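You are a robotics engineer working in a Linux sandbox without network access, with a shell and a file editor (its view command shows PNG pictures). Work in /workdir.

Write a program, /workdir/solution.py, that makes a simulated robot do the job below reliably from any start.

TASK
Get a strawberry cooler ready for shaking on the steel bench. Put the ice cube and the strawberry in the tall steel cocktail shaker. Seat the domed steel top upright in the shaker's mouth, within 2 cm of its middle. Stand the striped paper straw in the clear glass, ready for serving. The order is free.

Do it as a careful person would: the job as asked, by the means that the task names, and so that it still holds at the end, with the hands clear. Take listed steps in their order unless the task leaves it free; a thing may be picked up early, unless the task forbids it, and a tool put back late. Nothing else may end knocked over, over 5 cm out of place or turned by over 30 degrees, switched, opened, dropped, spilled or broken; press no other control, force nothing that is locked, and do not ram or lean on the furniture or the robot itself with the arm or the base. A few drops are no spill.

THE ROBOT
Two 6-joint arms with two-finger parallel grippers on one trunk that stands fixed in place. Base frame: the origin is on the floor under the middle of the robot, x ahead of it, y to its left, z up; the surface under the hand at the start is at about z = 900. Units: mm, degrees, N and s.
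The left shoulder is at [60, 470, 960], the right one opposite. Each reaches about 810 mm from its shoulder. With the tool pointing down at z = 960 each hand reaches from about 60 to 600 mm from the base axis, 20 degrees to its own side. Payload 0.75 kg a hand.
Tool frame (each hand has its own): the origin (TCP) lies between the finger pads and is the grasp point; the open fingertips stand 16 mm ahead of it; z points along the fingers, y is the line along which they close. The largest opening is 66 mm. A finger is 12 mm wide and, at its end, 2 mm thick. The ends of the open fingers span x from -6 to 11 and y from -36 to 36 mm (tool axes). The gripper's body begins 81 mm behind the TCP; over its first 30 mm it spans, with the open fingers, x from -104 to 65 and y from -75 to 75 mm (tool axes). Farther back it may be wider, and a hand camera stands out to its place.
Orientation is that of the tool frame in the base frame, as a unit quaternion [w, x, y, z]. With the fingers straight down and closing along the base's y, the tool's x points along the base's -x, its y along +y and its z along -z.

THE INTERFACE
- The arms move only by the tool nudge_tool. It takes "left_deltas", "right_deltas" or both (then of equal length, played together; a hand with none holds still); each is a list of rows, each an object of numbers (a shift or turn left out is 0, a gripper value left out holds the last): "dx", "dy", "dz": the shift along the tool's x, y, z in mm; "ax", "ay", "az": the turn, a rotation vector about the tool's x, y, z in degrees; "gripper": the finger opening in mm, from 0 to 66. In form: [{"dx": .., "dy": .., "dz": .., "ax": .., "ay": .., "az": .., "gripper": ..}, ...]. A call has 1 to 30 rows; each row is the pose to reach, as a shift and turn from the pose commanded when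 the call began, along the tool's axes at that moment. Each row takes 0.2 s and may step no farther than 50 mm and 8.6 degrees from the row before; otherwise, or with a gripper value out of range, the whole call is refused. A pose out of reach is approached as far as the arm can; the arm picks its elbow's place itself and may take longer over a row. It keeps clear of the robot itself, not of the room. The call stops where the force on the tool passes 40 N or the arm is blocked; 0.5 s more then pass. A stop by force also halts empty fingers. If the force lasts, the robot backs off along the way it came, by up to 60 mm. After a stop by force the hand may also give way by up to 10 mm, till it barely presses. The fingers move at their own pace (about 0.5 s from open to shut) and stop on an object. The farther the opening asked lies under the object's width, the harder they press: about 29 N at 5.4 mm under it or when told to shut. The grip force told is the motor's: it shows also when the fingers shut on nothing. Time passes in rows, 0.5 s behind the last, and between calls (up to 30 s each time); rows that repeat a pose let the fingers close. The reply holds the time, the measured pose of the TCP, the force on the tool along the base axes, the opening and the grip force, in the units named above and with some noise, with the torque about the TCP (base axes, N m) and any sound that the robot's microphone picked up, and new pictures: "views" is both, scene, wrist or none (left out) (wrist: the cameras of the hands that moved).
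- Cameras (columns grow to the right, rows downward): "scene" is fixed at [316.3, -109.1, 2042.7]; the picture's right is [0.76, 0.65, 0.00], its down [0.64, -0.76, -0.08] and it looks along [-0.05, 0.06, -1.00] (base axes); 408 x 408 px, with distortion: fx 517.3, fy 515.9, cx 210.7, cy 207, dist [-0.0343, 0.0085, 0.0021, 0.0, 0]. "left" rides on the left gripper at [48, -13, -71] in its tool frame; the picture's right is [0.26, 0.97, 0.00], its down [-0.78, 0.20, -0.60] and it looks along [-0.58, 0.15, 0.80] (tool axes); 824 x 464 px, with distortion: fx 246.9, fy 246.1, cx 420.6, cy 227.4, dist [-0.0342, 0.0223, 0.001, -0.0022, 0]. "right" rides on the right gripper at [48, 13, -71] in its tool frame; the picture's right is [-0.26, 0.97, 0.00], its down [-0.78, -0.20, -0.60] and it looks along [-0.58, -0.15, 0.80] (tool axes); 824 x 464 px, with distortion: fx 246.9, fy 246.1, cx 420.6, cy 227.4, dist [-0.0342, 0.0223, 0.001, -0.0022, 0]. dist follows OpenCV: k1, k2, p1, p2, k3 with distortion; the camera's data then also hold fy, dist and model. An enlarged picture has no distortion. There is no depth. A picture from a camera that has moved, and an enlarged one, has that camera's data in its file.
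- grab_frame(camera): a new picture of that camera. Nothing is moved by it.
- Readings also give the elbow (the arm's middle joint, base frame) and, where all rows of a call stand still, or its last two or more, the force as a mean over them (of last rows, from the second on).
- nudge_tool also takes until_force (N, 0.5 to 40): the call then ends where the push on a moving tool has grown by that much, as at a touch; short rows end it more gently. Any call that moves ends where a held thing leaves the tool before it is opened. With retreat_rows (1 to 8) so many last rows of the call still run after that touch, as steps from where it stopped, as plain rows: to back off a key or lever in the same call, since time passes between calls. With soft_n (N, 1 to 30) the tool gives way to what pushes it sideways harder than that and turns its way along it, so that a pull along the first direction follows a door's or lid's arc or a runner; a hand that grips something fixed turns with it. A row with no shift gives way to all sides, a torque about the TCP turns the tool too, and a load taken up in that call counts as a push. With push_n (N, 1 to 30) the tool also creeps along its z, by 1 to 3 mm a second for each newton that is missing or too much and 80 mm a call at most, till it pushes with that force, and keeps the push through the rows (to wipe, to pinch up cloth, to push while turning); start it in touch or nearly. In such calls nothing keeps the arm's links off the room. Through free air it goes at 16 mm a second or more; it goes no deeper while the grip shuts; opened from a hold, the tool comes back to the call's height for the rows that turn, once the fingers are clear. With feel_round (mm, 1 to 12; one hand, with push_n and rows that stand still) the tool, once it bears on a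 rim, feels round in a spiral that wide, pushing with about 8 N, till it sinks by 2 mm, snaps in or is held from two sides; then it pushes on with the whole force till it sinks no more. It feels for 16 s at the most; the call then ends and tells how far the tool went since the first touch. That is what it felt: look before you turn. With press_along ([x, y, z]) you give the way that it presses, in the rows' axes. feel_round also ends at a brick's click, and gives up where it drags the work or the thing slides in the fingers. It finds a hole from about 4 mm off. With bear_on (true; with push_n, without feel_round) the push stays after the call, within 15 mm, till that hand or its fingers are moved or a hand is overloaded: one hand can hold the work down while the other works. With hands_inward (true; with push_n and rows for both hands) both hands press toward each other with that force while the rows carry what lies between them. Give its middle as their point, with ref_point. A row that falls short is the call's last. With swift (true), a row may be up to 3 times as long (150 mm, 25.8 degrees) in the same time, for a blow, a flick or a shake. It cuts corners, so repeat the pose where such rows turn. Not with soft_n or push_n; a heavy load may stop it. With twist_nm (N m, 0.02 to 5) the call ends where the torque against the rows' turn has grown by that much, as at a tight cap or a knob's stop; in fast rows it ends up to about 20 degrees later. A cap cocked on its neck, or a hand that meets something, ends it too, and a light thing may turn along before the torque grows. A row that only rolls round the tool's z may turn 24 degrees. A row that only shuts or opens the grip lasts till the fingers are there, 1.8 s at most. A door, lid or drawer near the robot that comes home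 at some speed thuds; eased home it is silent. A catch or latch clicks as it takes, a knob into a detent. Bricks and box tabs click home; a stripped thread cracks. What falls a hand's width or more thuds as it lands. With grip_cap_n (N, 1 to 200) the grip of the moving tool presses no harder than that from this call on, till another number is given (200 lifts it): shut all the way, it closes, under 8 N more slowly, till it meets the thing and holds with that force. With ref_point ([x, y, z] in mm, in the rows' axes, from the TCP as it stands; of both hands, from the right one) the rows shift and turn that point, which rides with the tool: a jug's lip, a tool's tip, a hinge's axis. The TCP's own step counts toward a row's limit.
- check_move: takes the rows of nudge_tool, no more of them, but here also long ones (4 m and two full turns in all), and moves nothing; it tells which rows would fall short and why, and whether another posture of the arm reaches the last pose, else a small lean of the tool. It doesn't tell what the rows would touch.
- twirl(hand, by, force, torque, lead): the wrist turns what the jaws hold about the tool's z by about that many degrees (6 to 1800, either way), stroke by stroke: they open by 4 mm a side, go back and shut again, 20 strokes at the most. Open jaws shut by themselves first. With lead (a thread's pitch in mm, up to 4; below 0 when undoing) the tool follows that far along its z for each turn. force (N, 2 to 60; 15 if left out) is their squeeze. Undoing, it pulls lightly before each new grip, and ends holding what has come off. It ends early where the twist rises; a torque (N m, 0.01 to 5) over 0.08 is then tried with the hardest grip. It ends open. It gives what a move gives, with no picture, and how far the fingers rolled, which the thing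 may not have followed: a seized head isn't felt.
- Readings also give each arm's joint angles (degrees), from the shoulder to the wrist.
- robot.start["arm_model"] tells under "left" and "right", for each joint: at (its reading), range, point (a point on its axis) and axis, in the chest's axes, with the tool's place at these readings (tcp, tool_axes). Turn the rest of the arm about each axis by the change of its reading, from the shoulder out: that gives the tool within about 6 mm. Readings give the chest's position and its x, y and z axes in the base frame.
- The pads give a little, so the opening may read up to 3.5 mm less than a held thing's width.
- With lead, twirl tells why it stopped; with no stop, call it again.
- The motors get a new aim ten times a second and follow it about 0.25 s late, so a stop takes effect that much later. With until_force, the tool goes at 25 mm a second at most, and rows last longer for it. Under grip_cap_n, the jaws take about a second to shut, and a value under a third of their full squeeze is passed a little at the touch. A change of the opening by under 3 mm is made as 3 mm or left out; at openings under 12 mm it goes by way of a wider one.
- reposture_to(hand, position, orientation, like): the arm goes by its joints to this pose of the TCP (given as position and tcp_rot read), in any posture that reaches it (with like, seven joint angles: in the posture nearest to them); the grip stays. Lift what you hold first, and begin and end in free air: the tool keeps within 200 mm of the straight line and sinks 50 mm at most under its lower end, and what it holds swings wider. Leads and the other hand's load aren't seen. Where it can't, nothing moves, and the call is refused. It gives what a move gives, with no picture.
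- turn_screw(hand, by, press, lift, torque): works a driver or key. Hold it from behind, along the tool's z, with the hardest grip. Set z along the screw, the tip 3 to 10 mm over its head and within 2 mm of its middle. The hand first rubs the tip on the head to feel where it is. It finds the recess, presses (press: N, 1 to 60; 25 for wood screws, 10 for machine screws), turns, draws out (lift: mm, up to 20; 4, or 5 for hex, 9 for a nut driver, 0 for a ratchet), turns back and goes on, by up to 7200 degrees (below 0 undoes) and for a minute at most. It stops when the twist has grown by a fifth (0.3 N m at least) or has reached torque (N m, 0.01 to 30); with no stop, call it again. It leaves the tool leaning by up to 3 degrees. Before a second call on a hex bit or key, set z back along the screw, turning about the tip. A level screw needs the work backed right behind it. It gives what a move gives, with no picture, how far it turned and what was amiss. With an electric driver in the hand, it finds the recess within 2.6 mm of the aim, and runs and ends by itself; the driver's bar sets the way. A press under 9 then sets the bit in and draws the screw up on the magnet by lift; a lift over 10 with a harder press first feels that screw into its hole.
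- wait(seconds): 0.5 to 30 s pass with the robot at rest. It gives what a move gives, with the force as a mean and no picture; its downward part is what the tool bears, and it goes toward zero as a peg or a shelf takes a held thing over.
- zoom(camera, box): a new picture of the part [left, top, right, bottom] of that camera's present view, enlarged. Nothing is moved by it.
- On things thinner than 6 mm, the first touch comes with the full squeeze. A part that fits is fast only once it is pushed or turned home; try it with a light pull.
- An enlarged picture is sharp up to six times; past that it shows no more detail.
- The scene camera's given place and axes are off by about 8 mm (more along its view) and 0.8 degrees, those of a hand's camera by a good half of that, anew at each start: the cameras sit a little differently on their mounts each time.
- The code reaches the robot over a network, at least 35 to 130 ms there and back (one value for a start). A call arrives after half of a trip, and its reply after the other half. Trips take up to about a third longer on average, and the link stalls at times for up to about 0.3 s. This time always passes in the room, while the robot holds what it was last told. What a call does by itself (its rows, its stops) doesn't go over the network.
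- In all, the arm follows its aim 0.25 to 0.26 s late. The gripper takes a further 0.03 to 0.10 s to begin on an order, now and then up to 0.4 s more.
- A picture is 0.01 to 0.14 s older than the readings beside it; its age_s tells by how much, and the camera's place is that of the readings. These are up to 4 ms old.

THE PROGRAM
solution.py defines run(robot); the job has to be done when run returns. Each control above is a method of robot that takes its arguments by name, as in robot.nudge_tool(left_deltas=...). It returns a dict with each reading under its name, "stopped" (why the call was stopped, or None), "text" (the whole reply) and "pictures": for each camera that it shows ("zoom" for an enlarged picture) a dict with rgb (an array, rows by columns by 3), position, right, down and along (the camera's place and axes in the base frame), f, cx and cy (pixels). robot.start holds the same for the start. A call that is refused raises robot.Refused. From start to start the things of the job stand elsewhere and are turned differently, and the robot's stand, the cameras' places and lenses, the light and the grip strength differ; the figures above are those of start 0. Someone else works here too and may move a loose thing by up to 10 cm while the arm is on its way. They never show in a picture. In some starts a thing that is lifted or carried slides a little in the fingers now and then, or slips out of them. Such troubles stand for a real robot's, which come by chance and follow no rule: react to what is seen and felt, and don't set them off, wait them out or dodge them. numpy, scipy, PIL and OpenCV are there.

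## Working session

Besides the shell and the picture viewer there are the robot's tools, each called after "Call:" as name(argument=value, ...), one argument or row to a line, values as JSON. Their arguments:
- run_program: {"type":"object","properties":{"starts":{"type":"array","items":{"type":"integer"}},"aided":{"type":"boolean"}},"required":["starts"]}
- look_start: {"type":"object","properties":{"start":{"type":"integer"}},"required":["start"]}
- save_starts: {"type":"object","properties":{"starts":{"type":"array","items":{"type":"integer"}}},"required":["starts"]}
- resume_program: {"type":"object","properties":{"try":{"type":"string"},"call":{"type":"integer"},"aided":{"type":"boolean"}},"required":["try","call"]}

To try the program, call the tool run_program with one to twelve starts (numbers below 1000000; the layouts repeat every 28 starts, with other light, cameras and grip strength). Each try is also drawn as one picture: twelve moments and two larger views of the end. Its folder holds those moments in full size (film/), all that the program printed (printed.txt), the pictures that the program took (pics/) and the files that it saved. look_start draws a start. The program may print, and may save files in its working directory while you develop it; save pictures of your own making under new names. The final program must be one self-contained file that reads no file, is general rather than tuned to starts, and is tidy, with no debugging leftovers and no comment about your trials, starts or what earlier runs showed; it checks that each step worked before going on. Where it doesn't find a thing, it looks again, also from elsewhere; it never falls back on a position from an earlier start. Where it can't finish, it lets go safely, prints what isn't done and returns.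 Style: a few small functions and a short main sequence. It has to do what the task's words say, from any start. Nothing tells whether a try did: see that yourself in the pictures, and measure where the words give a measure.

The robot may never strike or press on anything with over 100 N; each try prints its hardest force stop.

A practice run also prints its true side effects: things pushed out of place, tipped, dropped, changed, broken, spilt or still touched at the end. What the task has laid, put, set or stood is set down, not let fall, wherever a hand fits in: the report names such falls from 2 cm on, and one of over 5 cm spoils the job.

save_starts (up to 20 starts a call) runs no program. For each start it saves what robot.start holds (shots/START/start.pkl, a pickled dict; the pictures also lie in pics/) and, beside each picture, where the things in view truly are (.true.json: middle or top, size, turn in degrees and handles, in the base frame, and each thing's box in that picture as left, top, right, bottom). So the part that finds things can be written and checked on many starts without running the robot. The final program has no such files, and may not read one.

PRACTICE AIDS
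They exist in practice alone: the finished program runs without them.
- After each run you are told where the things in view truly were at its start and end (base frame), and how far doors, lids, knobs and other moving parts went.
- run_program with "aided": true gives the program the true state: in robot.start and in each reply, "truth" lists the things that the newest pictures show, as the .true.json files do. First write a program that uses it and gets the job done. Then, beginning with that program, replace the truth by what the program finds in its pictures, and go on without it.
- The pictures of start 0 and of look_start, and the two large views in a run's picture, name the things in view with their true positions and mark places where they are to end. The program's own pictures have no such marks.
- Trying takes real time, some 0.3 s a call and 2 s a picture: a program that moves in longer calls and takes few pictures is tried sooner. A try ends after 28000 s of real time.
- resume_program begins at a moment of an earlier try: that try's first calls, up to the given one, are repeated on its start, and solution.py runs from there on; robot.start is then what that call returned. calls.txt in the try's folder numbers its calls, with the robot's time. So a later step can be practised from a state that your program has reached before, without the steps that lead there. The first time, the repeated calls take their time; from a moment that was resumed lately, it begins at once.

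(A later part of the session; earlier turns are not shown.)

```bash
cd /workdir && cat src/a_geometry.py src/b_vision.py
```

```text
"""Gets a strawberry cooler ready for shaking.

Both hands first look over the bench. That finds the things and calibrates the arms and cameras.
Then the ice and the strawberry go into the shaker, its top is seated and the straw is stood in
the glass. Poses are 4 x 4 matrices in the base frame; units are mm, degrees and N.
"""
from itertools import chain, product

import cv2
import numpy as np
from numpy.linalg import inv, norm
from scipy.optimize import least_squares
from scipy.spatial.distance import cdist
from scipy.spatial.transform import Rotation

BENCH = 900.0
WORK_AREA = (180, 360)
UP = np.array([0.0, 0.0, 1.0])
SIDES = {'left': 1, 'right': -1}

# Round things as (height, radius) along their axis, and the sharp circles that show on them.
PROFILES = {
    'straw': [(-100, 0), (-100, 4), (100, 4), (100, 0)],
    'strawberry': [(0, 0), (0, 9), (3, 13), (8, 15.1), (13, 14), (20, 11.4), (27, 7.4), (32, 2.5), (32, 0)],
    'shaker': [(0, 0), (0, 30), (142, 42), (142, 0)],
    'top': [(0, 0), (0, 39), (10, 40), (10, 42.5), (15, 42.5), (26, 39), (38, 33), (53, 21),
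            (60, 21), (60, 23), (88, 22), (93, 18), (93, 0)],
    'glass': [(0, 0), (0, 29), (98, 37.5), (98, 0)],
}
HEIGHTS = {'straw': 0, 'strawberry': 32, 'ice': 24, 'shaker': 142, 'top': 93, 'glass': 98}
RADII = {'straw': 4, 'strawberry': 16, 'ice': 16, 'shaker': 42, 'top': 43, 'glass': 38}
# The things as obstacles: the radius at the upper end, and how much it grows for each millimetre down.
CONES = {'straw': (4, 0), 'strawberry': (7, 0.4), 'ice': (16, 0), 'shaker': (42, -0.085), 'top': (23, 0.27), 'glass': (38, -0.085)}
WIDTHS = {'straw': (4, 10), 'strawberry': (20, 35), 'ice': (19, 35), 'top': (38, 50)}
CIRCLES = {
    'straw': [(band + edge, 4) for band in range(-84, 85, 24) for edge in (-4.8, 4.8)],
    'strawberry': [],
    'shaker': [(142, 41.5)],
    'top': [(10, 42.5), (15, 42.5), (60, 23)],
    'glass': [(98, 36.7)],
}
# The top is held this far over its foot, and the straw this far from its middle.
CAP, STRAW_GRIP = 76, 86
ICE_HALF, ICE_ROUNDING = 11.8, 4.5
SURE = {'straw': 0.55, 'strawberry': 0.6, 'ice': 0.62, 'shaker': 0.45, 'top': 0.38, 'glass': 0.42}
YAWS = {'ice': range(0, 90, 15), 'straw': range(-90, 90, 2)}
# How far a pose may differ from its guess: shifts along and turns about the base axes.
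ON_BENCH = (20, 20, 0.5, 0.3, 0.3, 20)
IN_PLACE = (3, 3, 0.5, 0.3, 0.3, 10)
ANYHOW = (20, 20, 20, 5, 5, 20)
# How far the six joint readings, and the place and axes of a hand's camera, may be off.
ARM_SPREAD = (1, 1, 1, 2.5, 2.5, 2.5, 6, 6, 8, 0.45, 0.45, 0.45)
# Corners of one finger in the tool frame, with the jaws shut.
FINGER_HULL = np.array([(-1, 0, 16), (11, 0, 16), (-24, 24, -37), (18, 21, -25), (18, 45, -50),
                        (-28, 6, -53), (26, 6, -53), (-28, 6, -100), (-28, 45, -100), (26, 6, -75)])
# Points on one half of the hand, for keeping it clear of things.
FINGER = np.linspace([(-1, 2, 16), (11, 2, 16)], [(-27, 31, -53), (25, 31, -53)], 13).reshape(-1, 3)
BODY = np.array([*product((-22, 22), (38, 76), (-76, -101)), *product((-118, -75), (0, 27), (-97, -138)),
                 *product((65,), (0, 30), (-74, -96)), *product((-35, 35), (0, 35), (-150, -200, -235))])
# Places in the tool frame: between the fingertips and between the pads.
TIPS, PADS = (4.5, 0, 8), (3, 0, 3)
JOINT_RANGE = np.array([(-170, -100, 34, -170, 10, -172), (170, 68, 175, 170, 125, 172)])
JOINT_PLAY = np.array([0.35, 0, 0.85, 0.3, 0.45, 0.4])
# The near lower right corners of the room that the appliances take up, seen from the straw's first place.
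APPLIANCES = ((165, 10, 310), (222, -900, 300))
# Where the left hand looks from: place as seen from the straw, heading, lean and roll. The right mirrors it.
LOOKOUTS = ((0, 140, 290, 10, 0, 0), (-140, 120, 220, -60, 55, -40), (30, 290, 220, -100, 55, -40),
            (-110, 40, 220, 15, 35, 30), (-60, 180, 230, -40, 15, 0), (-30, 100, 220, -40, 55, 90),
            (40, 170, 230, 30, 45, 150), (20, 40, 230, -90, 45, -150))


class Trouble(Exception):
    """A step did not go as planned."""


# ---------------------------------------------------------------- geometry

def shift(offset):
    pose = np.tile(np.eye(4), np.shape(offset)[:-1] + (1, 1))
    pose[..., :3, 3] = offset
    return pose


def turn(vector):
    pose = np.tile(np.eye(4), np.shape(vector)[:-1] + (1, 1))
    pose[..., :3, :3] = Rotation.from_rotvec(vector, degrees=True).as_matrix()
    return pose


def step_to_pose(step):
    return shift(step[:3]) @ turn(step[3:])


def pose_to_step(pose):
    return np.r_[pose[:3, 3], Rotation.from_matrix(pose[:3, :3]).as_rotvec(degrees=True)]


def place(pose):
    return pose[:3, 3]


def nudged(pose, step):
    """A pose shifted along the base axes and turned about them on the spot."""
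    return shift(place(pose)) @ step_to_pose(step) @ shift(-place(pose)) @ pose


def apply(pose, points):
    return np.asarray(points) @ pose[:3, :3].T + place(pose)


def middle(name, pose):
    return apply(pose, UP * HEIGHTS[name] / 2)


def unit(vectors):
    return vectors / (norm(vectors, axis=-1, keepdims=True) + 1e-9)


def heading(vector):
    return np.degrees(np.arctan2(vector[1], vector[0]))


def aligning(axis, wanted):
    """The least turn that brings an axis to the direction wanted."""
    return turn(unit(np.cross(axis, wanted)) * angle_between(axis, wanted))


def angle_between(first, second):
    return np.degrees(np.arctan2(norm(np.cross(first, second)), first @ second))


def grid(*spans):
    """All combinations of the values from -half to half, for each (half, step)."""
    axes = [np.arange(-half, half + step / 2, step) for half, step in spans]
    return np.stack(np.meshgrid(*axes, indexing='ij'), -1).reshape(-1, len(spans))


def tool_at(point, towards, lean, roll=0.0):
    """The tool at a point, its fingers leaning from straight down towards a heading."""
    return shift(point) @ turn(UP * towards) @ turn([0, 180 - lean, 0]) @ turn(UP * roll)


def shoulder(side):
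    return np.array([60.0, 470.0 * SIDES[side], 960.0])


def links(side, joints):
    """Poses of the elbow and the tool at these six joint angles."""
    spin = -SIDES[side] * UP
    base, upper, fore, roll, pitch, twist = turn(np.array([spin, (0, 1, 0), (0, 1, 0), spin, (0, 1, 0), spin])
                                                 * np.asarray(joints)[:, None])
    elbow = shift(shoulder(side)) @ base @ upper @ shift([60, 0, 300]) @ fore
    return elbow, elbow @ shift(UP * 300) @ roll @ pitch @ twist @ shift(UP * 199.8)


def joints_for(side, tool):
    """The joint angles that give a tool pose, or None where it is out of reach."""
    wrist = apply(tool, UP * -199.8) - shoulder(side)
    out, span, upper = norm(wrist[:2]), norm(wrist), np.hypot(60, 300)
    if not 50 < span < upper + 300:
        return None
    rise = np.arctan2(out, wrist[2]) - np.arccos((upper ** 2 + span ** 2 - 300 ** 2) / (2 * upper * span))
    fore = np.degrees(np.arctan2(out - upper * np.sin(rise), wrist[2] - upper * np.cos(rise)))
    rise = np.degrees(rise - np.arctan2(60, 300))
    hand = (turn(UP * heading(wrist)) @ turn([0, fore, 0])).T @ tool
    spin = -SIDES[side]
    return np.array([spin * heading(wrist), rise, fore - rise, spin * heading(hand[:, 2]),
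                     np.degrees(np.arccos(np.clip(hand[2, 2], -1, 1))), spin * heading(hand[2] * [-1, 1, 0, 0])])


# ---------------------------------------------------------------- outlines

def round_lines(name, eye):
    """The silhouette and the sharp circles of a round thing, as rows of points."""
    z, r = np.transpose(PROFILES[name])
    dz, dr = np.diff(z), np.diff(r)
    graze = np.arccos(np.clip((r[1:] * dz + dr * (eye[2] - z[1:])) / (norm(eye[:2]) * dz + 1e-9), -1, 1))
    knots = np.column_stack([z.repeat(2)[1:-1], r.repeat(2)[1:-1], graze.repeat(2)])
    pieces = [(a, b) for a, b in zip(knots, knots[1:]) if np.sin((a[2] + b[2]) / 2) > 1e-6]
    pieces = np.array(pieces + [((*circle, 0), (*circle, np.pi)) for circle in CIRCLES[name]])
    pieces = np.concatenate([pieces, pieces * [1, 1, -1]])
    z, r, angle = np.linspace(pieces[:, 0], pieces[:, 1], 25).T
    angle += np.radians(heading(eye))
    return np.stack([r * np.cos(angle), r * np.sin(angle), z], -1)


def cube_lines(eye):
    """The silhouette of the ice cube, whose edges are rounded."""
    core, lines = ICE_HALF - ICE_ROUNDING, []
    for axis, first, second in product(range(3), (-1, 1), (-1, 1)):
        along, a, b = np.roll(np.eye(3), axis, 0) * [[1], [first], [second]]
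        view = eye - UP * ICE_HALF - (core + ICE_ROUNDING / 2) * (a + b)
        if (view @ a) * (view @ b) < 0:
            centre = core * (a + b) + ICE_ROUNDING * unit(a * abs(view @ b) + b * abs(view @ a))
            lines.append(np.linspace(centre - core * along, centre + core * along, 25))
    return np.array(lines) + UP * ICE_HALF


def outline(shot, name, seen, count):
    """Evenly spread visible edge points of a thing at a pose in the camera's frame, with their normals."""
    eye = place(inv(seen))
    lines = cube_lines(eye) if name == 'ice' else round_lines(name, eye)
    points, steps = lines[:, :-1].reshape(-1, 3), np.diff(lines, axis=1).reshape(-1, 3)
    points = points + steps / 2
    rays = unit(eye - points)
    lengths = norm(np.cross(steps, rays), axis=1)
    if name in PROFILES:
        probes = points + np.geomspace(1.5, 100, 9)[:, None, None] * rays
        radii = np.interp(probes[..., 2], *np.transpose(PROFILES[name]))
        lengths *= (norm(probes[..., :2], axis=-1) > radii - 0.3).all(0)
    chosen = np.searchsorted(lengths.cumsum(), (np.arange(count) + 0.5) / count * lengths.sum())
    points, steps = points[chosen], steps[chosen]
    along = unit(shot.project(seen, points + steps / 2) - shot.project(seen, points))
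    return points, along[:, ::-1] * [1, -1]


# ---------------------------------------------------------------- pictures

class Shot:
    """A picture without its distortion, its edges and colours, and the camera that took it."""

    def __init__(self, picture, side=None, joints=None, opening=None):
        self.side, self.joints, self.opening = side, joints, opening
        camera = shift(picture['position'])
        camera[:3, :3] = Rotation.from_matrix(np.transpose([picture[k] for k in ('right', 'down', 'along')])).as_matrix()
        self.view = inv(camera)
        self.mount = inv(links(side, joints)[1]) @ camera if side else None
        self.lens = np.array([[picture['f'], 0, picture['cx']],
                              [0, picture.get('fy', picture['f']), picture['cy']], [0, 0, 1]])
        rgb = np.dstack([picture['rgb'], np.ones(picture['rgb'].shape[:2])]).astype(np.float32)
        rgb = cv2.undistort(rgb, self.lens, np.array(picture.get('dist', np.zeros(5)), float))
        self.frame = cv2.erode(np.uint8(rgb[..., 3] > 0.99), np.ones((7, 7)))
        self.clear = self.frame.copy()
        colour = cv2.GaussianBlur(np.log(rgb[..., :3] + 40), (0, 0), 0.9)
        self.light = colour.mean(2)
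        self.tints = {'strawberry': np.clip(colour @ np.float32([5, -8, 3]) - 1.5, 0, 2),
                      'ice': colour @ np.float32([-22, 7, 15])}
        gx, gy = cv2.Sobel(colour, -1, 1, 0) / 8, cv2.Sobel(colour, -1, 0, 1) / 8
        self.edges = np.dstack([(gx * gx - gy * gy).mean(2), (2 * gx * gy).mean(2), (gx * gx + gy * gy).mean(2)])
        self.grain = max(4 * np.percentile(self.edges[..., 2][self.frame > 0], 25), 0.004 ** 2)
        self.blurred = {}

    def view_with(self, errors):
        """From base to camera frame, given the offsets of the arm's joints and the camera's mounting error."""
        return inv(links(self.side, self.joints + errors[:6])[1] @ self.mount @ step_to_pose(errors[6:]))

    def correct(self, errors):
        self.view, self.clear = self.view_with(errors), self.frame.copy()
        for sign in (-1, 1):
            self.hide(inv(self.mount @ step_to_pose(errors[6:])), (FINGER_HULL + [0, self.opening / 2, 0]) * [1, sign, 1])
        return self

    def project(self, seen, points):
        """Pixels of points for one pose, or for many poses, in the camera's frame."""
        rays = np.tensordot(self.lens @ seen[..., :3, :], np.c_[points, np.ones(len(points))].T, 1)
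        return np.moveaxis(rays[..., :2, :] / np.maximum(rays[..., 2:, :], 1), -2, -1)

    def hide(self, seen, points):
        """Marks what lies behind a convex body as not seen."""
        hull = cv2.convexHull(np.int32(self.project(seen, points).clip(-20000, 20000)))
        cv2.fillConvexPoly(self.clear, hull, 0)
        cv2.polylines(self.clear, [hull], True, 0, 7)

    def edge_field(self, blur):
        """Edge directions as doubled angles, with strong and faint edges counting nearly alike."""
        if blur not in self.blurred:
            field = self.edges[..., :2] / (self.edges[..., 2:] + np.float32(2 * self.grain))
            self.blurred[blur] = cv2.GaussianBlur(field, (0, 0), blur) * np.hypot(1, blur / 2).item()
        return self.blurred[blur]


def sample(image, pixels, how=cv2.INTER_LINEAR):
    return cv2.remap(image, np.float32(pixels[..., 0]), np.float32(pixels[..., 1]), how)


def doubled(normals):
    return np.c_[normals[:, 0] ** 2 - normals[:, 1] ** 2, 2 * normals.prod(1)]


def likeness(shot, name, poses, step):
    """How much the picture looks like the thing at each of many poses, a step apart."""
    seen = shot.view @ poses
    typical = seen[len(seen) // 2]
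    if typical[2, 3] < 30:
        return np.zeros(len(seen))
    if name == 'straw':
        facing = RADII[name] * unit(inv(seen)[:, :3, 3] * [1, 1, 0])
        pixels = shot.project(seen @ shift(facing), np.outer(np.arange(-120, 121, 12), UP))
        light = sample(shot.light, pixels)
        bands = ((np.minimum(light[:, :-1:2], light[:, 2::2]) - light[:, 1::2]) / 0.4).clip(-1, 1)
        bands *= sample(shot.clear, pixels)[:, 1::2]
        return bands[:, 1:-1].mean(1) - bands[:, [0, -1]].clip(0).mean(1) / 2
    points, normals = outline(shot, name, typical, int(120 / step))
    pixels = shot.project(seen, points)
    blur = int(np.clip(0.5 * step * shot.lens[0, 0] / typical[2, 3], 1, 5))
    votes = np.einsum('nkc,kc->nk', sample(shot.edge_field(blur), pixels), np.float32(doubled(normals)))
    if name in shot.tints:
        outward = 0.2 * (pixels - pixels.mean(1, keepdims=True))
        contrast = sample(shot.tints[name], pixels - outward) - sample(shot.tints[name], pixels + outward)
        votes = 0.25 * votes + 0.75 * contrast.clip(-1, 1)
    return (votes * sample(shot.clear, pixels)).mean(1)


class Match:
    """The edges of a picture that lie within some millimetres of a thing's outline."""

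    def __init__(self, shot, name, seen, reach):
        self.scale = np.clip(shot.lens[0, 0] / max(seen[2, 3], 1), 1, 5)
        points, normals = outline(shot, name, seen, int(80 * self.scale))
        pixels = shot.project(seen, points)
        reach = max(reach * self.scale, 1)
        offsets = np.arange(-np.ceil(reach) - 1, np.ceil(reach) + 2)
        edges = sample(shot.edges, pixels[:, None] + offsets[:, None] * normals[:, None], cv2.INTER_CUBIC)
        power = np.einsum('kmc,kc->km', edges[..., :2], doubled(normals)).clip(1e-9)
        before, here, after = power[:, :-2], power[:, 1:-1], power[:, 2:]
        peaks = offsets[1:-1] + (after - before) / (4 * here - 2 * before - 2 * after + 1e-12)
        good = (here >= np.maximum(before, after)) & (here > shot.grain) & (here > 0.7 * edges[:, 1:-1, 2])
        merit = good * (np.abs(peaks) <= reach) * here ** 0.2 / (1 + (peaks / reach) ** 2)
        visible = sample(shot.clear, pixels[None])[0] > 0
        found = visible & merit.any(1)
        self.shot, self.name, self.points, self.normals = shot, name, points[found], normals[found]
        self.pixels = (pixels + np.take_along_axis(peaks, merit.argmax(1)[:, None], 1) * normals)[found]
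        self.visible, self.found = visible.mean(), found.mean()

    def misfit(self, seen):
        gaps = ((self.shot.project(seen, self.points) - self.pixels) * self.normals).sum(1)
        return gaps / self.scale ** 0.5


def solve(matches, poses, spread, start):
    """The parameters whose poses fit the matches best, with outliers counting little."""
    def misfit(x):
        seen = poses(x)
        gaps = np.concatenate([match.misfit(seen[match.shot, match.name]) for match in matches])
        return np.r_[gaps / (1 + gaps ** 2) ** 0.35, x / spread]
    return least_squares(misfit, start, x_scale=spread, method='lm', ftol=1e-3, xtol=1e-3).x


def refine(poses, spread, start, reaches):
    """Fits parameters to edges; poses(parameters) maps (shot, name) to a pose in that camera's frame."""
    def matches(x, reach):
        return [Match(shot, name, seen, reach) for (shot, name), seen in poses(x).items()]
    for reach in reaches:
        start = solve(matches(start, reach), poses, np.array(spread), start)
    return start, matches(start, 0.8)


class Sighting:
    """A thing's pose fitted to pictures, and how well they bear it out, from 0 to 1."""

    def __init__(self, name, shots, guess, spread, reaches=(4, 2.5, 1.5, 1)):
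        step, matches = refine(lambda x: {(shot, name): shot.view @ nudged(guess, x) for shot in shots},
                               spread, np.zeros(6), reaches)
        self.pose = nudged(guess, step)
        self.visible = sum(match.visible for match in matches)
        evidence = sum(match.found + likeness(match.shot, name, self.pose[None], 2.5)[0] for match in matches)
        self.score = evidence / 2 / max(self.visible, 0.01)
        self.margin = self.score * min(self.visible / 0.7, 1) - SURE[name]


def resting(name, yaw):
    pose = shift(UP * BENCH) @ turn(UP * yaw)
    return pose @ shift(UP * 4) @ turn([0, 90, 0]) if name == 'straw' else pose


def likeliest(name, shots, poses, step):
    votes = sum(likeness(shot, name, poses, step) for shot in shots)
    return votes.max(), poses[votes.argmax()].copy()


def find(name, shots, centre, half, spread=ON_BENCH, taken=()):
    """The best sighting of a thing on the bench within half (x, y) of a centre, off the places taken."""
    cell = shift(grid((30, 2.5), (30, 2.5), (0, 1)))
    spots = grid((half[0] - 30, 60), (half[1] - 30, 60), (0, 1)) + [*centre[:2], 0]
    peaks = [likeliest(name, shots, cell @ (shift(spot) @ resting(name, yaw)), 2.5)
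             for spot in spots for yaw in YAWS.get(name, [0])]
    peaks = sorted((peak for peak in peaks if all(norm(place(peak[1]) - spot) > RADII[name] + radius - 12
                                                  for spot, radius in taken)), key=lambda peak: -peak[0])
    return max((Sighting(name, shots, pose, spread) for votes, pose in peaks[:6]
                if votes >= peaks[0][0] - 0.15 * len(shots)), key=lambda sighting: sighting.margin)


def pinpoint(name, shots, guess, half, rise, tilt):
    """A close sighting of a steel thing near a guess; searching first keeps it off the reflections."""
    for step, share in ((2, 1), (1, 0.4), (0.6, 0.2)):
        moves = shift(grid((half * share, step), (half * share, step), (rise * share, step)))
        guess = likeliest(name, shots, moves @ guess, step)[1]
        turns = turn(grid((tilt * share, step / 2), (tilt * share, step / 2), (0, 1)))
        guess = likeliest(name, shots, guess @ shift(UP * 25) @ turns @ shift(UP * -25), step)[1]
    return Sighting(name, shots, guess, (5, 5, 5, tilt + 0.2, tilt + 0.2, 1), (1.2, 0.8, 0.6))
```

```bash
cd /workdir && cat src/c_calib.py src/d_arm.py
```

```text
# ---------------------------------------------------------------- calibration

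def errors_by_side(x):
    return dict(zip(SIDES, x[:24].reshape(2, 12)))


def views_with(shots, x):
    return {shot: shot.view_with(errors_by_side(x)[shot.side]) for shot in shots}


def rough_errors(shots, centre):
    """The errors of both arms that make the sightings in single pictures point at the same places."""
    marks = ('strawberry', 'ice', 'shaker', 'top', 'glass')
    spots = {}
    for shot, name in product(shots, marks):
        sighting = find(name, [shot], centre, WORK_AREA, ANYHOW)
        if sighting.margin > 0.1:
            spots[shot, name] = middle(name, sighting.pose)
    if len(spots) < len(shots):
        raise Trouble('too little was seen of the things on the bench')
    guesses = {name: np.median([spot for (_, other), spot in spots.items() if other == name], 0) for _, name in spots}
    spread = np.array(ARM_SPREAD * 2 + (40, 40) * len(guesses))

    def misfit(x):
        views = views_with(shots, x)
        places = {name: middle(name, shift([*(guesses[name][:2] + step), BENCH]))
                  for name, step in zip(guesses, x[24:].reshape(-1, 2))}
        gaps = 200 * np.array([unit(apply(views[shot], places[name])) - unit(apply(shot.view, spot))
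                               for (shot, name), spot in spots.items()])
        return np.r_[(gaps.T / (1 + (gaps ** 2).sum(1) / 4) ** 0.35).ravel(), x / spread]
    return least_squares(misfit, 0 * spread, x_scale=spread, method='lm').x[:24]


def fine_errors(shots, things, rough):
    """The errors of both arms that make the things' outlines fit all pictures at once."""
    def poses(x):
        moved = {name: nudged(things[name], np.insert(step, 2, np.zeros(3)))
                 for name, step in zip(things, x[24:].reshape(-1, 3))}
        return {(shot, name): view @ moved[name] for shot, view in views_with(shots, x).items() for name in things}
    spread = ARM_SPREAD * 2 + (20, 20, 3) * len(things)
    return refine(poses, spread, np.r_[rough, np.zeros(3 * len(things))], (4, 2.5, 1.5, 1.2))[0]


# ---------------------------------------------------------------- arms

def mirrored(points):
    return np.r_[points, points * [1, -1, 1]]


def hand_points(opening):
    return mirrored(np.r_[FINGER + [0, opening / 2, 0], BODY])


def surface(name):
    """Points round a thing, in its own frame."""
    heights = range(-100, 101, 25) if name == 'straw' else (0, HEIGHTS[name])
    return np.array([(RADII[name] * np.cos(angle), RADII[name] * np.sin(angle), height)
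                     for angle in np.arange(8) * np.pi / 4 for height in heights])


def lifted(pose, rise):
    return shift(UP * rise) @ pose


def backed(tool, distance):
    return tool @ shift(UP * -distance)


def drawn_in(side, tool, fits=lambda tool: True):
    """The tool drawn towards its shoulder till the arm reaches it with a bent elbow, and it fits."""
    for _ in range(40):
        if norm(apply(tool, UP * -199.8) - shoulder(side)) < 590 and fits(tool):
            break
        tool = shift(10 * unit((shoulder(side) - place(tool)) * [1, 1, 0])) @ tool
    return tool


def strides(start, end, length, angle):
    step = pose_to_step(inv(start) @ end)
    return max(norm(step[:3]) / length, norm(step[3:]) / angle)


def line(side, start, end, spacing=20):
    """Joint angles along a straight move of the tool; None stands for a pose out of reach."""
    steps = np.linspace(0, pose_to_step(inv(start) @ end), int(strides(start, end, spacing, spacing / 4)) + 2)
    return [joints_for(side, start @ step_to_pose(step)) for step in steps[1:]]


def paced(side, path):
    """A joint path cut into runs of rows that the tool may follow; each run starts and ends gently."""
    tools = [links(side, joints)[1] for joints in path]
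    progress = np.cumsum([0] + [strides(*pair, 46, 8) for pair in zip(tools, tools[1:])])
    cuts = np.linspace(0, progress[-1], int(progress[-1] / 16) + 2)
    for begin, end in zip(cuts, cuts[1:]):
        marks = begin + (end - begin) * np.sin(np.linspace(0, np.pi / 2, int(1.6 * (end - begin)) + 5)[1:]) ** 2
        yield np.transpose([np.interp(marks, progress, angles) for angles in np.transpose(path)])


def route(side, start, end, height):
    """Joint angles that take the tool up to a height, swing it across and bring it down."""
    first, second = (drawn_in(side, lifted(tool, height - tool[2, 3])) if height > tool[2, 3] else tool
                     for tool in (start, end))
    up, across = line(side, start, first), joints_for(side, second)
    if up[-1] is None or across is None:
        return [None]
    return up + list(np.linspace(up[-1], across, int(norm(across - up[-1]) / 3) + 2)) + line(side, second, end)


class Arm:
    """One arm, driven by its true pose: it makes up for joint offsets and for joints that trail."""

    def __init__(self, robot, side):
        self.robot, self.side, self.errors = robot, side, np.zeros(12)
        self.rest = tool_at([250, 400 * SIDES[side], 1170], -15 * SIDES[side], 10)
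        self.load, self.held, self.taken_at = None, None, None
        self.note(robot.start)
        self.aim, self.lag = self.joints, np.zeros((2, 6))

    @property
    def tool(self):
        return links(self.side, self.joints + self.errors[:6])[1]

    def note(self, reply):
        read = shift(reply[self.side + '_position'])
        read[:3, :3] = Rotation.from_quat(np.roll(reply[self.side + '_tcp_rot'], -1)).as_matrix()
        self.joints = joints_for(self.side, read)
        self.opening, self.squeeze = reply[self.side + '_grip_width'], reply[self.side + '_finger_force']
        self.force = norm(reply[self.side + '_ft_force'])

    def nudge(self, rows, **options):
        reply = self.robot.nudge_tool(**{self.side + '_deltas': rows}, **options)
        self.note(reply)
        if reply['stopped']:
            self.aim, self.lag = self.joints, np.zeros((2, 6))
            raise Trouble(f'the {self.side} arm stopped: {reply["stopped"]}')

    def trail(self, joints):
        """How far each joint's aim has to lead while its angle falls (first row) or grows (second row)."""
        wrist = apply(links(self.side, joints)[0], UP * 300) - shoulder(self.side)
        lead = self.lag + [-JOINT_PLAY / 2, JOINT_PLAY / 2]
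        lead[0, 1] -= max(0.6, norm(wrist[:2]) / 140 - 0.9)
        return lead

    def drive(self, aims):
        for rows in paced(self.side, [self.aim, *aims]):
            frame, self.aim = inv(links(self.side, self.aim)[1]), rows[-1]
            self.nudge([dict(zip(('dx', 'dy', 'dz', 'ax', 'ay', 'az'),
                                 pose_to_step(frame @ links(self.side, aim)[1]).tolist())) for aim in rows])

    def follow(self, path, learning=0.7):
        """Drives through true joint angles, and learns from where the joints come to rest."""
        if any(joints is None for joints in path):
            raise Trouble('a pose is out of reach')
        start = goal = turned = self.joints
        aims, growing = [self.aim], np.zeros(6, int)
        for joints in path - self.errors[:6]:
            moving = abs(joints - goal) > 0.04
            turned = np.where(moving & (growing != (joints > goal)), goal, turned)
            growing, goal = np.where(moving, joints > goal, growing), np.where(moving, joints, goal)
            aims.append(np.where(moving, goal + np.choose(growing, self.trail(goal)), aims[-1]))
        self.drive(aims)
        telling = np.array([1 - growing, growing]) * (goal != start) * (turned == start) | (abs(goal - turned) > 4)
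        self.lag = self.lag + telling * np.clip(learning * (goal - self.joints), -0.4, 0.4)

    def move(self, tool, within=np.inf):
        """Moves in a straight line, and corrects till the tool is within some millimetres of its goal."""
        for _ in range(6):
            self.follow(line(self.side, self.tool, tool, 60))
            if norm((place(self.tool) - place(tool)) * [1, 1, 0.6]) < within:
                return

    def press(self, tool):
        """Moves towards a pose that may be blocked; gives the height by which the tool stays over it."""
        self.follow(line(self.side, self.tool, tool, 60), 0)
        return self.tool[2, 3] - tool[2, 3]

    def ease_off(self):
        self.drive([self.joints + self.trail(self.joints).mean(0)])

    def grip(self, opening, cap=200, rows=3):
        self.nudge([{'gripper': float(opening)}] * rows, grip_cap_n=cap)

    def look(self, point=None, radius=None):
        """A picture from this hand's camera, enlarged to a radius round a point if these are given."""
        picture = self.robot.grab_frame(camera=self.side)['pictures'][self.side]
        shot = Shot(picture, self.side, self.joints, self.opening).correct(self.errors)
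        if self.load:
            shot.hide(shot.view @ self.tool @ self.held, surface(self.load))
        if point is None:
            return shot
        size = np.array(shot.light.shape[::-1])
        half = size * min(radius * picture['f'] / apply(shot.view, point)[2] / size[1], 0.5)
        centre = shot.project(shot.view, [point])[0].clip(half, size - half)
        reply = self.robot.zoom(camera=self.side, box=np.r_[centre - half, centre + half].astype(int).tolist())
        return Shot(reply['pictures']['zoom'], self.side, self.joints, self.opening).correct(self.errors)
```

```bash
cd /workdir && cat src/e_bench.py
```

```text
# ---------------------------------------------------------------- the bench

def dislike(gaps):
    """A cost that grows steeply as gaps close."""
    return 100 * np.exp(-np.maximum(gaps, -30) / 6).sum()


def cheapest(options, what):
    cost, choice = min(options, key=lambda option: option[0], default=(np.inf, None))
    if cost > 600:
        raise Trouble(f'there is no clear way {what}')
    return choice


def frame_under(straw):
    return shift([*place(straw)[:2], BENCH]) @ turn(UP * heading(straw[:, 2]))


class Bench:
    """Where the things are, and the moves and looks that depend on it."""

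    def __init__(self, robot):
        self.robot, self.arms = robot, [Arm(robot, 'right'), Arm(robot, 'left')]
        self.things, self.lost = {}, set(HEIGHTS)
        self.frame = shift([300, 0, BENCH])

    @property
    def centre(self):
        return apply(self.frame, [50, -90, 0])

    def other(self, arm):
        return self.arms[1 - self.arms.index(arm)]

    def posts(self, skip):
        """The things as upright cones: the middle of the upper end, the radius there and its growth."""
        return np.array([(*apply(pose, UP * height), *CONES[name]) for name, pose in self.things.items() if name != skip
                         for height in (range(-100, 101, 20) if name == 'straw' else [HEIGHTS[name]])]).reshape(-1, 5)

    def risk(self, arm, opening=None, skip=None):
        """A cost of joint angles that grows as the arm nears things, appliances, the other hand or its limits.

        With an opening it is for planning ahead: the hand is taken as empty and the other one as parked.
        """
        body = hand_points(opening or arm.opening)
        upper = body[:, 2] < -20
        if arm.load and not opening:
            body = np.r_[body, apply(arm.held, surface(arm.load))]
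            upper = np.r_[upper, np.ones(len(body) - len(upper), bool)]
        posts, from_base = self.posts(skip), inv(self.frame)
        neighbour = apply(self.other(arm).rest if opening else self.other(arm).tool, hand_points(66))

        def cost(joints):
            if joints is None:
                return np.inf
            points = apply(links(arm.side, joints)[1], body)
            over = points[:, 2:] - posts[:, 2]
            things = np.maximum(cdist(points[:, :2], posts[:, :2]) - posts[:, 3] + posts[:, 4] * over.clip(max=0), over)
            room = ((APPLIANCES - apply(from_base, points)[:, None]) * [1, 1, -1]).max(2)
            return dislike(np.r_[things.min(0, initial=99), room.min(0), points[upper, 2].min() - BENCH,
                                 cdist(points, neighbour).min() - 40,
                                 1.5 * (joints - JOINT_RANGE[0]), 1.5 * (JOINT_RANGE[1] - joints)])
        return cost

    def travel(self, arm, tool):
        """Moves by the lowest clear route, and over everything while a thing's place is unknown."""
        risk = self.risk(arm)
        paths = {height: route(arm.side, arm.tool, tool, height) for height in range(1120 if self.lost else 920, 1300, 40)}
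        arm.follow(cheapest(((np.mean(sorted(map(risk, path))[-4:]) + sum(map(risk, path)) / 20 + height / 100, path)
                             for height, path in paths.items()), f'for the {arm.side} arm'))

    def park(self, arm):
        if not arm.load and norm(place(arm.tool) - place(arm.rest)) > 40:
            self.travel(arm, arm.rest)

    def look_round(self):
        """Pictures of the bench from well above it, by each free hand in turn and with the hand turned in many ways."""
        for arm, (x, y, z, towards, lean, roll) in product([arm for arm in self.arms if not arm.load], LOOKOUTS):
            self.park(self.other(arm))
            sign = SIDES[arm.side]
            tool = drawn_in(arm.side, tool_at(apply(self.frame, [x, sign * y - 70, z]), sign * towards, lean, sign * roll),
                            lambda tool: apply(inv(self.frame) @ tool, hand_points(66))[:, 0].max() < 125)
            if self.risk(arm)(joints_for(arm.side, tool)) < 200:
                self.travel(arm, tool)
                yield arm.look()

    def find(self, name, shots):
        taken = [(place(pose), RADII[other]) for other, pose in self.things.items() if 'straw' != other != name]
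        return find(name, shots, self.centre, WORK_AREA, taken=taken)

    def find_frame(self):
        """The straw lies across the edge of the bench, so it tells where the bench is."""
        for shot in chain([Shot(self.robot.start['pictures']['scene'])], self.look_round()):
            straw = find('straw', [shot], [400, 0], (210, 180), ANYHOW)
            if straw.margin > 0:
                return frame_under(straw.pose)
        raise Trouble('the straw was not found')

    def survey(self):
        """Finds the things, and with them the errors of the arms and their cameras."""
        self.frame = self.find_frame()
        shots = list(self.look_round())
        errors = rough_errors(shots, self.centre)
        self.correct(shots, errors)
        for name in HEIGHTS:
            sighting = find(name, shots, place(self.frame), (60, 60)) if name == 'straw' else self.find(name, shots)
            self.record(name, sighting, -0.15)
        self.correct(shots, fine_errors(shots, self.things, errors))
        for name, pose in list(self.things.items()):
            self.record(name, Sighting(name, shots, pose, ON_BENCH), -0.05)
        if 'straw' in self.things and norm(place(self.things['straw']) - place(self.frame)) < 35:
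            self.frame = frame_under(self.things['straw'])
        for shot in shots[-4:]:
            self.review(shot)

    def correct(self, shots, errors):
        for arm in self.arms:
            arm.errors = errors_by_side(errors)[arm.side]
        for shot in shots:
            shot.correct(errors_by_side(errors)[shot.side])

    def record(self, name, sighting, margin=0.0):
        if sighting.margin > margin and sighting.visible > 1.6:
            self.things[name] = sighting.pose
            self.lost.discard(name)
        else:
            self.lose(name)

    def lose(self, name):
        self.things.pop(name, None)
        self.lost.add(name)

    def locate(self, *names):
        """Looks all over the bench for the things that are lost, and for the named ones if they are missing."""
        self.lost |= set(names) - set(self.things)
        shots = []
        for shot in self.look_round() if self.lost else ():
            shots.append(shot)
            for name in sorted(self.lost):
                self.record(name, self.find(name, shots[-3:]))
            if not self.lost:
                break
        self.lost.clear()
        for name in set(names) - set(self.things):
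            raise Trouble(f'the {name} was not found')

    def confirm(self, name, shots):
        """A sighting of a thing where it was; if the pictures show that it has gone, it is lost."""
        sighting = Sighting(name, shots, self.things[name], IN_PLACE, (2.5, 1.5, 1))
        if sighting.visible < 0.35 or sighting.score > 0.6 * SURE[name]:
            return sighting
        return self.lose(name)

    def review(self, shot):
        """Checks all things against a picture, the nearest first, as they may hide each other."""
        for name, pose in sorted(self.things.items(), key=lambda item: norm(place(shot.view @ item[1]))):
            self.confirm(name, [shot])
            shot.hide(shot.view @ pose, surface(name))

    def close_in(self, arm, name, stops, wary):
        """Takes a hand from stop to stop towards a thing, as long as the pictures show it in its place."""
        planned = place(self.things[name])
        for number, stop in enumerate(stops):
            arm.move(shift(place(self.things[name]) - planned) @ stop, 1.3 + len(stops[number + 1:]) ** 2)
            shot = arm.look()
            sighting = self.confirm(name, [shot])
            if wary and number < 2:
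                self.review(shot)
            if self.lost:
                return False
            if sighting.margin > 0:
                self.things[name] = shift((place(sighting.pose) - place(self.things[name])) / 2) @ self.things[name]
        return True

    def approach(self, name, plan, *needed):
        """Brings a hand to a thing by a plan, anew if anything has been moved meanwhile; gives the arm."""
        for attempt in range(5):
            self.locate(name, *needed)
            arm, stops, opening = plan(self, name)
            self.park(self.other(arm))
            self.travel(arm, stops[0])
            if opening:
                arm.grip(opening)
            if self.close_in(arm, name, stops, attempt < 2):
                return arm
        raise Trouble(f'the {name} did not stay in sight')

    def observe(self, arm, point, radius):
        """Enlarged pictures of a place from three sides."""
        risk, shots = self.risk(arm), []
        for aside in (-30, 0, 30):
            views = ((tool_at(point, heading(point - shoulder(arm.side)) + aside + more, lean) @ shift([0.27 * far - 48, 0, 71 - far]),
                      (more / 5) ** 2 + (lean / 10 - 5.5) ** 2 + far / 50)
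                     for more, lean, far in product(range(-30, 31, 5), (35, 45, 55, 65), radius * np.arange(2.8, 5, 0.3)))
            self.travel(arm, cheapest(((cost + 3 * risk(joints_for(arm.side, tool)), tool) for tool, cost in views), 'to look'))
            shots.append(arm.look(point, radius))
        return shots
```

```bash
cd /workdir && cat src/f_steps.py
```

```text
# ---------------------------------------------------------------- planning

def lean_of(tool):
    return angle_between(tool[:3, 2], -UP)


def tilt_of(pose):
    return angle_between(pose[:3, 2], UP)


def mouth_of(bench):
    return place(bench.things['shaker']) * [1, 1, 0] + UP * (BENCH + HEIGHTS['shaker'])


def pinches(point, in_tool, headings, leans):
    """Tool poses that have a place between the fingers at a point."""
    return [tool_at(point, towards, lean) @ shift(-np.array(in_tool)) for towards, lean in product(headings, leans)]


def awkwardness(arm, risk, tools):
    """The worst risk of some tool poses, and a cost for fingers that point across the arm."""
    across = angle_between(tools[0][:3, 2] * [1, 1, 0], (place(tools[0]) - shoulder(arm.side)) * [1, 1, 0])
    return (across / 25) ** 2 + max(risk(joints_for(arm.side, tool)) for tool in tools)


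def grasps(bench, arm, name, tools, opening):
    """For each tool pose, the cost and the stops of getting there along the fingers."""
    risk = bench.risk(arm, opening, name)
    for tool in tools:
        stops = [backed(tool, distance) for distance in (130, 55, 15, 0)]
        yield awkwardness(arm, risk, stops + [backed(tool, 90), lifted(tool, 40)]), (arm, stops, opening)


def releases(bench, arm):
    """The costs and stops of bringing the fingertips down into the shaker's mouth; deeper is better."""
    mouth, risk = mouth_of(bench), bench.risk(arm, 38, 'shaker')
    for depth, lean, towards in product((19, 12, 5, -2), range(10, 61, 5), -SIDES[arm.side] * np.arange(-10, 91, 10)):
        tool, = pinches(mouth + apply(turn(UP * towards), [13, 0, -depth]), TIPS, [towards], [lean])
        points = apply(tool, FINGER + [0, 19, 0]) - mouth
        gap = np.maximum(RADII['shaker'] - 1 - norm(points[:, :2], axis=1), points[:, 2]).min()
        stops = [backed(lifted(tool, depth + 40), 80), lifted(tool, depth + 40), tool]
        yield awkwardness(arm, risk, stops) + dislike(3 * gap) - depth + lean / 5, (arm, stops, None)


def plan_release(bench, _):
    return cheapest((option for arm in bench.arms if arm.load for option in releases(bench, arm)), 'into the shaker')


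def plan_morsel(bench, name):
    pose, options = bench.things[name], []
    for arm in bench.arms:
        onward = min(cost for cost, _ in releases(bench, arm))
        for skew, lean in product(range(-40, 41, 10), range(10, 51, 5)):
            tools = pinches(place(pose) + UP * 12.5, TIPS, heading(pose[:, 0]) + skew + np.arange(0, 360, 90), [lean])
            extra = onward + (lean / 10 - 2) ** 2 + (name == 'ice') * (skew / 5) ** 4
            options += [(cost + extra, way) for cost, way in grasps(bench, arm, name, tools, 42 if name == 'ice' else 46)]
    return cheapest(options, f'to the {name}')


def plan_top(bench, name):
    options = []
    for arm, lean in product(bench.arms, range(25, 81, 5)):
        seats = pinches(mouth_of(bench) + UP * CAP, PADS, range(-90, 91, 10), [lean])
        onward = min(cost for cost, _ in grasps(bench, arm, name, seats, 66)) + (lean / 10 - 3.5) ** 2
        tools = pinches(apply(bench.things[name], UP * CAP), PADS, range(-120, 121, 10), [lean])
        options += [(cost + onward, way) for cost, way in grasps(bench, arm, name, tools, 66)]
    return cheapest(options, 'to the top')


def plan_straw(bench, name):
    pose = bench.things[name]
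    tools = pinches(apply(pose, UP * -STRAW_GRIP), (4, 0, 5), [heading(pose[:, 2])], [33])
    return cheapest(((cost + 100 * (arm.side == 'right'), way) for arm in bench.arms
                     for cost, way in grasps(bench, arm, name, tools, 30)), 'to the straw')


def plan_setting(bench, arm, spot, attitude, rise):
    """The load's pose at a spot, turned about the vertical as suits the arm there and some way above."""
    poses = shift(spot) @ turn(np.outer(range(0, 360, 10), UP)) @ attitude
    risk = bench.risk(arm, 66)
    return cheapest(((awkwardness(arm, risk, [lifted(pose, up) @ inv(arm.held) for up in (0, rise)]), pose)
                     for pose in poses), f'to set down the {arm.load}')


# ---------------------------------------------------------------- the steps

def holds(arm):
    least, most = WIDTHS[arm.load]
    return least < arm.opening < most and arm.squeeze > 0.4


def check_hold(arm):
    if not holds(arm):
        raise Trouble(f'the {arm.load} is not in the fingers')


def take(bench, arm, name):
    """Notes that the shut fingers have a thing, lifts it a little and checks the hold."""
    arm.load, arm.held, arm.taken_at = name, inv(arm.tool) @ bench.things.pop(name), arm.tool
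    check_hold(arm)
    arm.move(lifted(arm.tool, 40))
    check_hold(arm)


def put_in_shaker(bench, name):
    if name == 'ice':
        bench.park(bench.arms[1])
        peek(bench)
    arm = bench.approach(name, plan_morsel, 'shaker')
    arm.grip(0, 10 if name == 'ice' else 3)
    take(bench, arm, name)
    bench.approach('shaker', plan_release)
    check_hold(arm)
    arm.grip(arm.opening + 8)
    arm.load = None
    arm.move(lifted(arm.tool, 60))
    arm.grip(66)
    bench.park(arm)
    peek(bench)


def peek(bench):
    scene = Shot(bench.robot.start['pictures']['scene'])
    centre = scene.project(scene.view, [mouth_of(bench)])[0].clip(45, 360)
    return Shot(bench.robot.zoom(camera='scene', box=np.r_[centre - 45, centre + 45].astype(int).tolist())['pictures']['zoom'])


def sight_mouth(bench, watcher, top):
    """A close sighting of the top, which is expected at a pose over the shaker; None if the shaker has gone."""
    shots = bench.observe(watcher, mouth_of(bench) + UP * 18, 85)
    bench.things['shaker'] = pinpoint('shaker', shots, shift(mouth_of(bench) - UP * HEIGHTS['shaker']), 16, 0, 0).pose
    return bench.confirm('shaker', shots) and pinpoint('top', shots, top, 12, 10, 9)


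def line_up(bench, arm):
    """Holds the top upright just over the mouth, as the other hand sees it; gives its pose on the rim."""
    for attempt in range(6):
        bench.locate('shaker')
        seat = plan_setting(bench, arm, mouth_of(bench), np.eye(4), 30)
        bench.travel(arm, lifted(seat, 25) @ inv(arm.held))
        arm.move(lifted(seat, 16) @ inv(arm.held), 2)
        top = sight_mouth(bench, bench.other(arm), arm.tool @ arm.held)
        check_hold(arm)
        if top and top.margin > -0.05:
            arm.held = inv(arm.tool) @ top.pose
            if tilt_of(top.pose) < 3 + attempt / 2:
                return shift(mouth_of(bench) - place(seat)) @ seat
    raise Trouble('the top was not seen upright over the shaker')


def push_in(arm, tool):
    """Lowers the top from a tool pose with it on the rim; it presses only while the top sinks. Gives the depth."""
    arm.move(lifted(tool, 9), 1.5)
    arm.move(lifted(tool, 4), 0.9)
    for aim in range(0, 25, 4):
        depth = aim - arm.press(lifted(tool, -aim))
        if aim >= 8 and (depth < 1.5 or arm.force > 33 or 9 < depth < aim - 5):
            break
    arm.ease_off()
    return depth


def seat_top(bench):
    arm = bench.approach('top', plan_top, 'shaker')
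    arm.grip(0)
    take(bench, arm, 'top')
    for _ in range(8):
        seat = line_up(bench, arm)
        if push_in(arm, seat @ inv(arm.held)) > 6:
            break
        arm.move(lifted(arm.tool, 20))
    else:
        raise Trouble('the top did not go into the mouth')
    arm.grip(66)
    arm.load, bench.things['top'] = None, lifted(seat, -10)
    arm.move(backed(arm.tool, 70))
    top = sight_mouth(bench, bench.other(arm), bench.things['top'])
    if top and top.margin > -0.05:
        bench.things['top'] = top.pose
        if tilt_of(top.pose) < 3.5 and norm(place(top.pose) + UP * 10 - mouth_of(bench)) < 5:
            return
    raise Trouble('the top was not seen seated')


def nip(arm):
    """Shuts the fingers just onto the straw, which a full squeeze would crush."""
    width = 7.9
    for attempt in range(30):
        arm.grip(width, 3)
        if arm.squeeze > 1:
            return
        width = min(width, max(arm.opening - 0.1, 7.5))
        arm.grip(13 + 5 * attempt % 13, 3)
    raise Trouble('the fingers found no hold on the straw')


def sight_straw(shots, poses):
    straw = Sighting('straw', shots, likeliest('straw', shots, poses, 2.5)[1], (5, 5, 5, 5, 5, 5))
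    if straw.margin < -0.1:
        raise Trouble('the straw is not where it should be')
    return straw.pose


def held_straws(arm):
    """The poses of a straw that may have swung and slid in the fingers."""
    swings = turn(grid((24, 1), (24, 1), (0, 1)))[:, None] @ shift(grid((0, 1), (0, 1), (21, 3)) + UP * STRAW_GRIP)
    return arm.tool @ arm.held @ shift(UP * -STRAW_GRIP) @ swings.reshape(-1, 4, 4)


def leaning_straws(glass):
    """The poses of a straw that stands on the floor of the glass and leans on its rim."""
    tips = grid((24, 3), (24, 3), (0, 1)) + UP * 14
    rims = turn(np.outer(range(0, 360, 5), UP))[:, :3, :3] @ [31, 0, HEIGHTS['glass']]
    halfway = unit(unit(rims[:, None] - tips) + UP).reshape(-1, 3)
    return glass @ shift(np.tile(tips, (len(rims), 1))) @ turn(180 * halfway) @ shift(UP * 100)


def hang_over_glass(bench, arm):
    """Holds the straw over the glass, as the other hand sees it; gives its pose on the glass's floor."""
    for _ in range(4):
        bench.locate('glass')
        foot = place(bench.things['glass'])
        stand = plan_setting(bench, arm, foot + UP * 14, turn([0, 195, 0]) @ shift(UP * -100), 115)
        bench.travel(arm, lifted(stand, 115) @ inv(arm.held))
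        shots = bench.observe(bench.other(arm), foot + UP * 145, 140)
        check_hold(arm)
        arm.held = inv(arm.tool) @ sight_straw(shots, held_straws(arm))
        glass = bench.confirm('glass', shots)
        if glass:
            return shift(place(glass.pose) - foot) @ stand
    raise Trouble('the glass did not stay in sight')


def stand_straw(bench):
    arm = bench.approach('straw', plan_straw, 'glass')
    nip(arm)
    take(bench, arm, 'straw')
    stand = hang_over_glass(bench, arm)
    for rise in (105, 20, 0):
        arm.move(lifted(stand, rise) @ inv(arm.held), 2)
    check_hold(arm)
    arm.grip(24, 3)
    arm.load, bench.things['straw'] = None, stand
    arm.move(lifted(arm.tool, 60))
    arm.grip(66)
    shots = bench.observe(bench.other(arm), place(stand), 110)
    bench.things['straw'] = sight_straw(shots, leaning_straws(bench.things['glass']))


def let_go(bench):
    """Sets back whatever a hand still holds, and opens the hands."""
    for arm in bench.arms:
        if arm.load:
            if holds(arm):
                bench.park(bench.other(arm))
                bench.travel(arm, lifted(arm.taken_at, 40))
                arm.move(arm.taken_at, 2)
            arm.grip(min(arm.opening + 20, 66))
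            bench.lose(arm.load)
            arm.load = None
            arm.move(backed(arm.tool, 60))
            arm.grip(66)


def run(robot):
    bench = Bench(robot)
    bench.survey()
    for step in (lambda: put_in_shaker(bench, 'ice'), lambda: put_in_shaker(bench, 'strawberry'), lambda: seat_top(bench), lambda: stand_straw(bench)):
        for _ in range(2):
            try:
                step()
                break
            except Trouble as trouble:
                print(trouble)
                let_go(bench)
    for arm in bench.arms:
        bench.park(arm)
```

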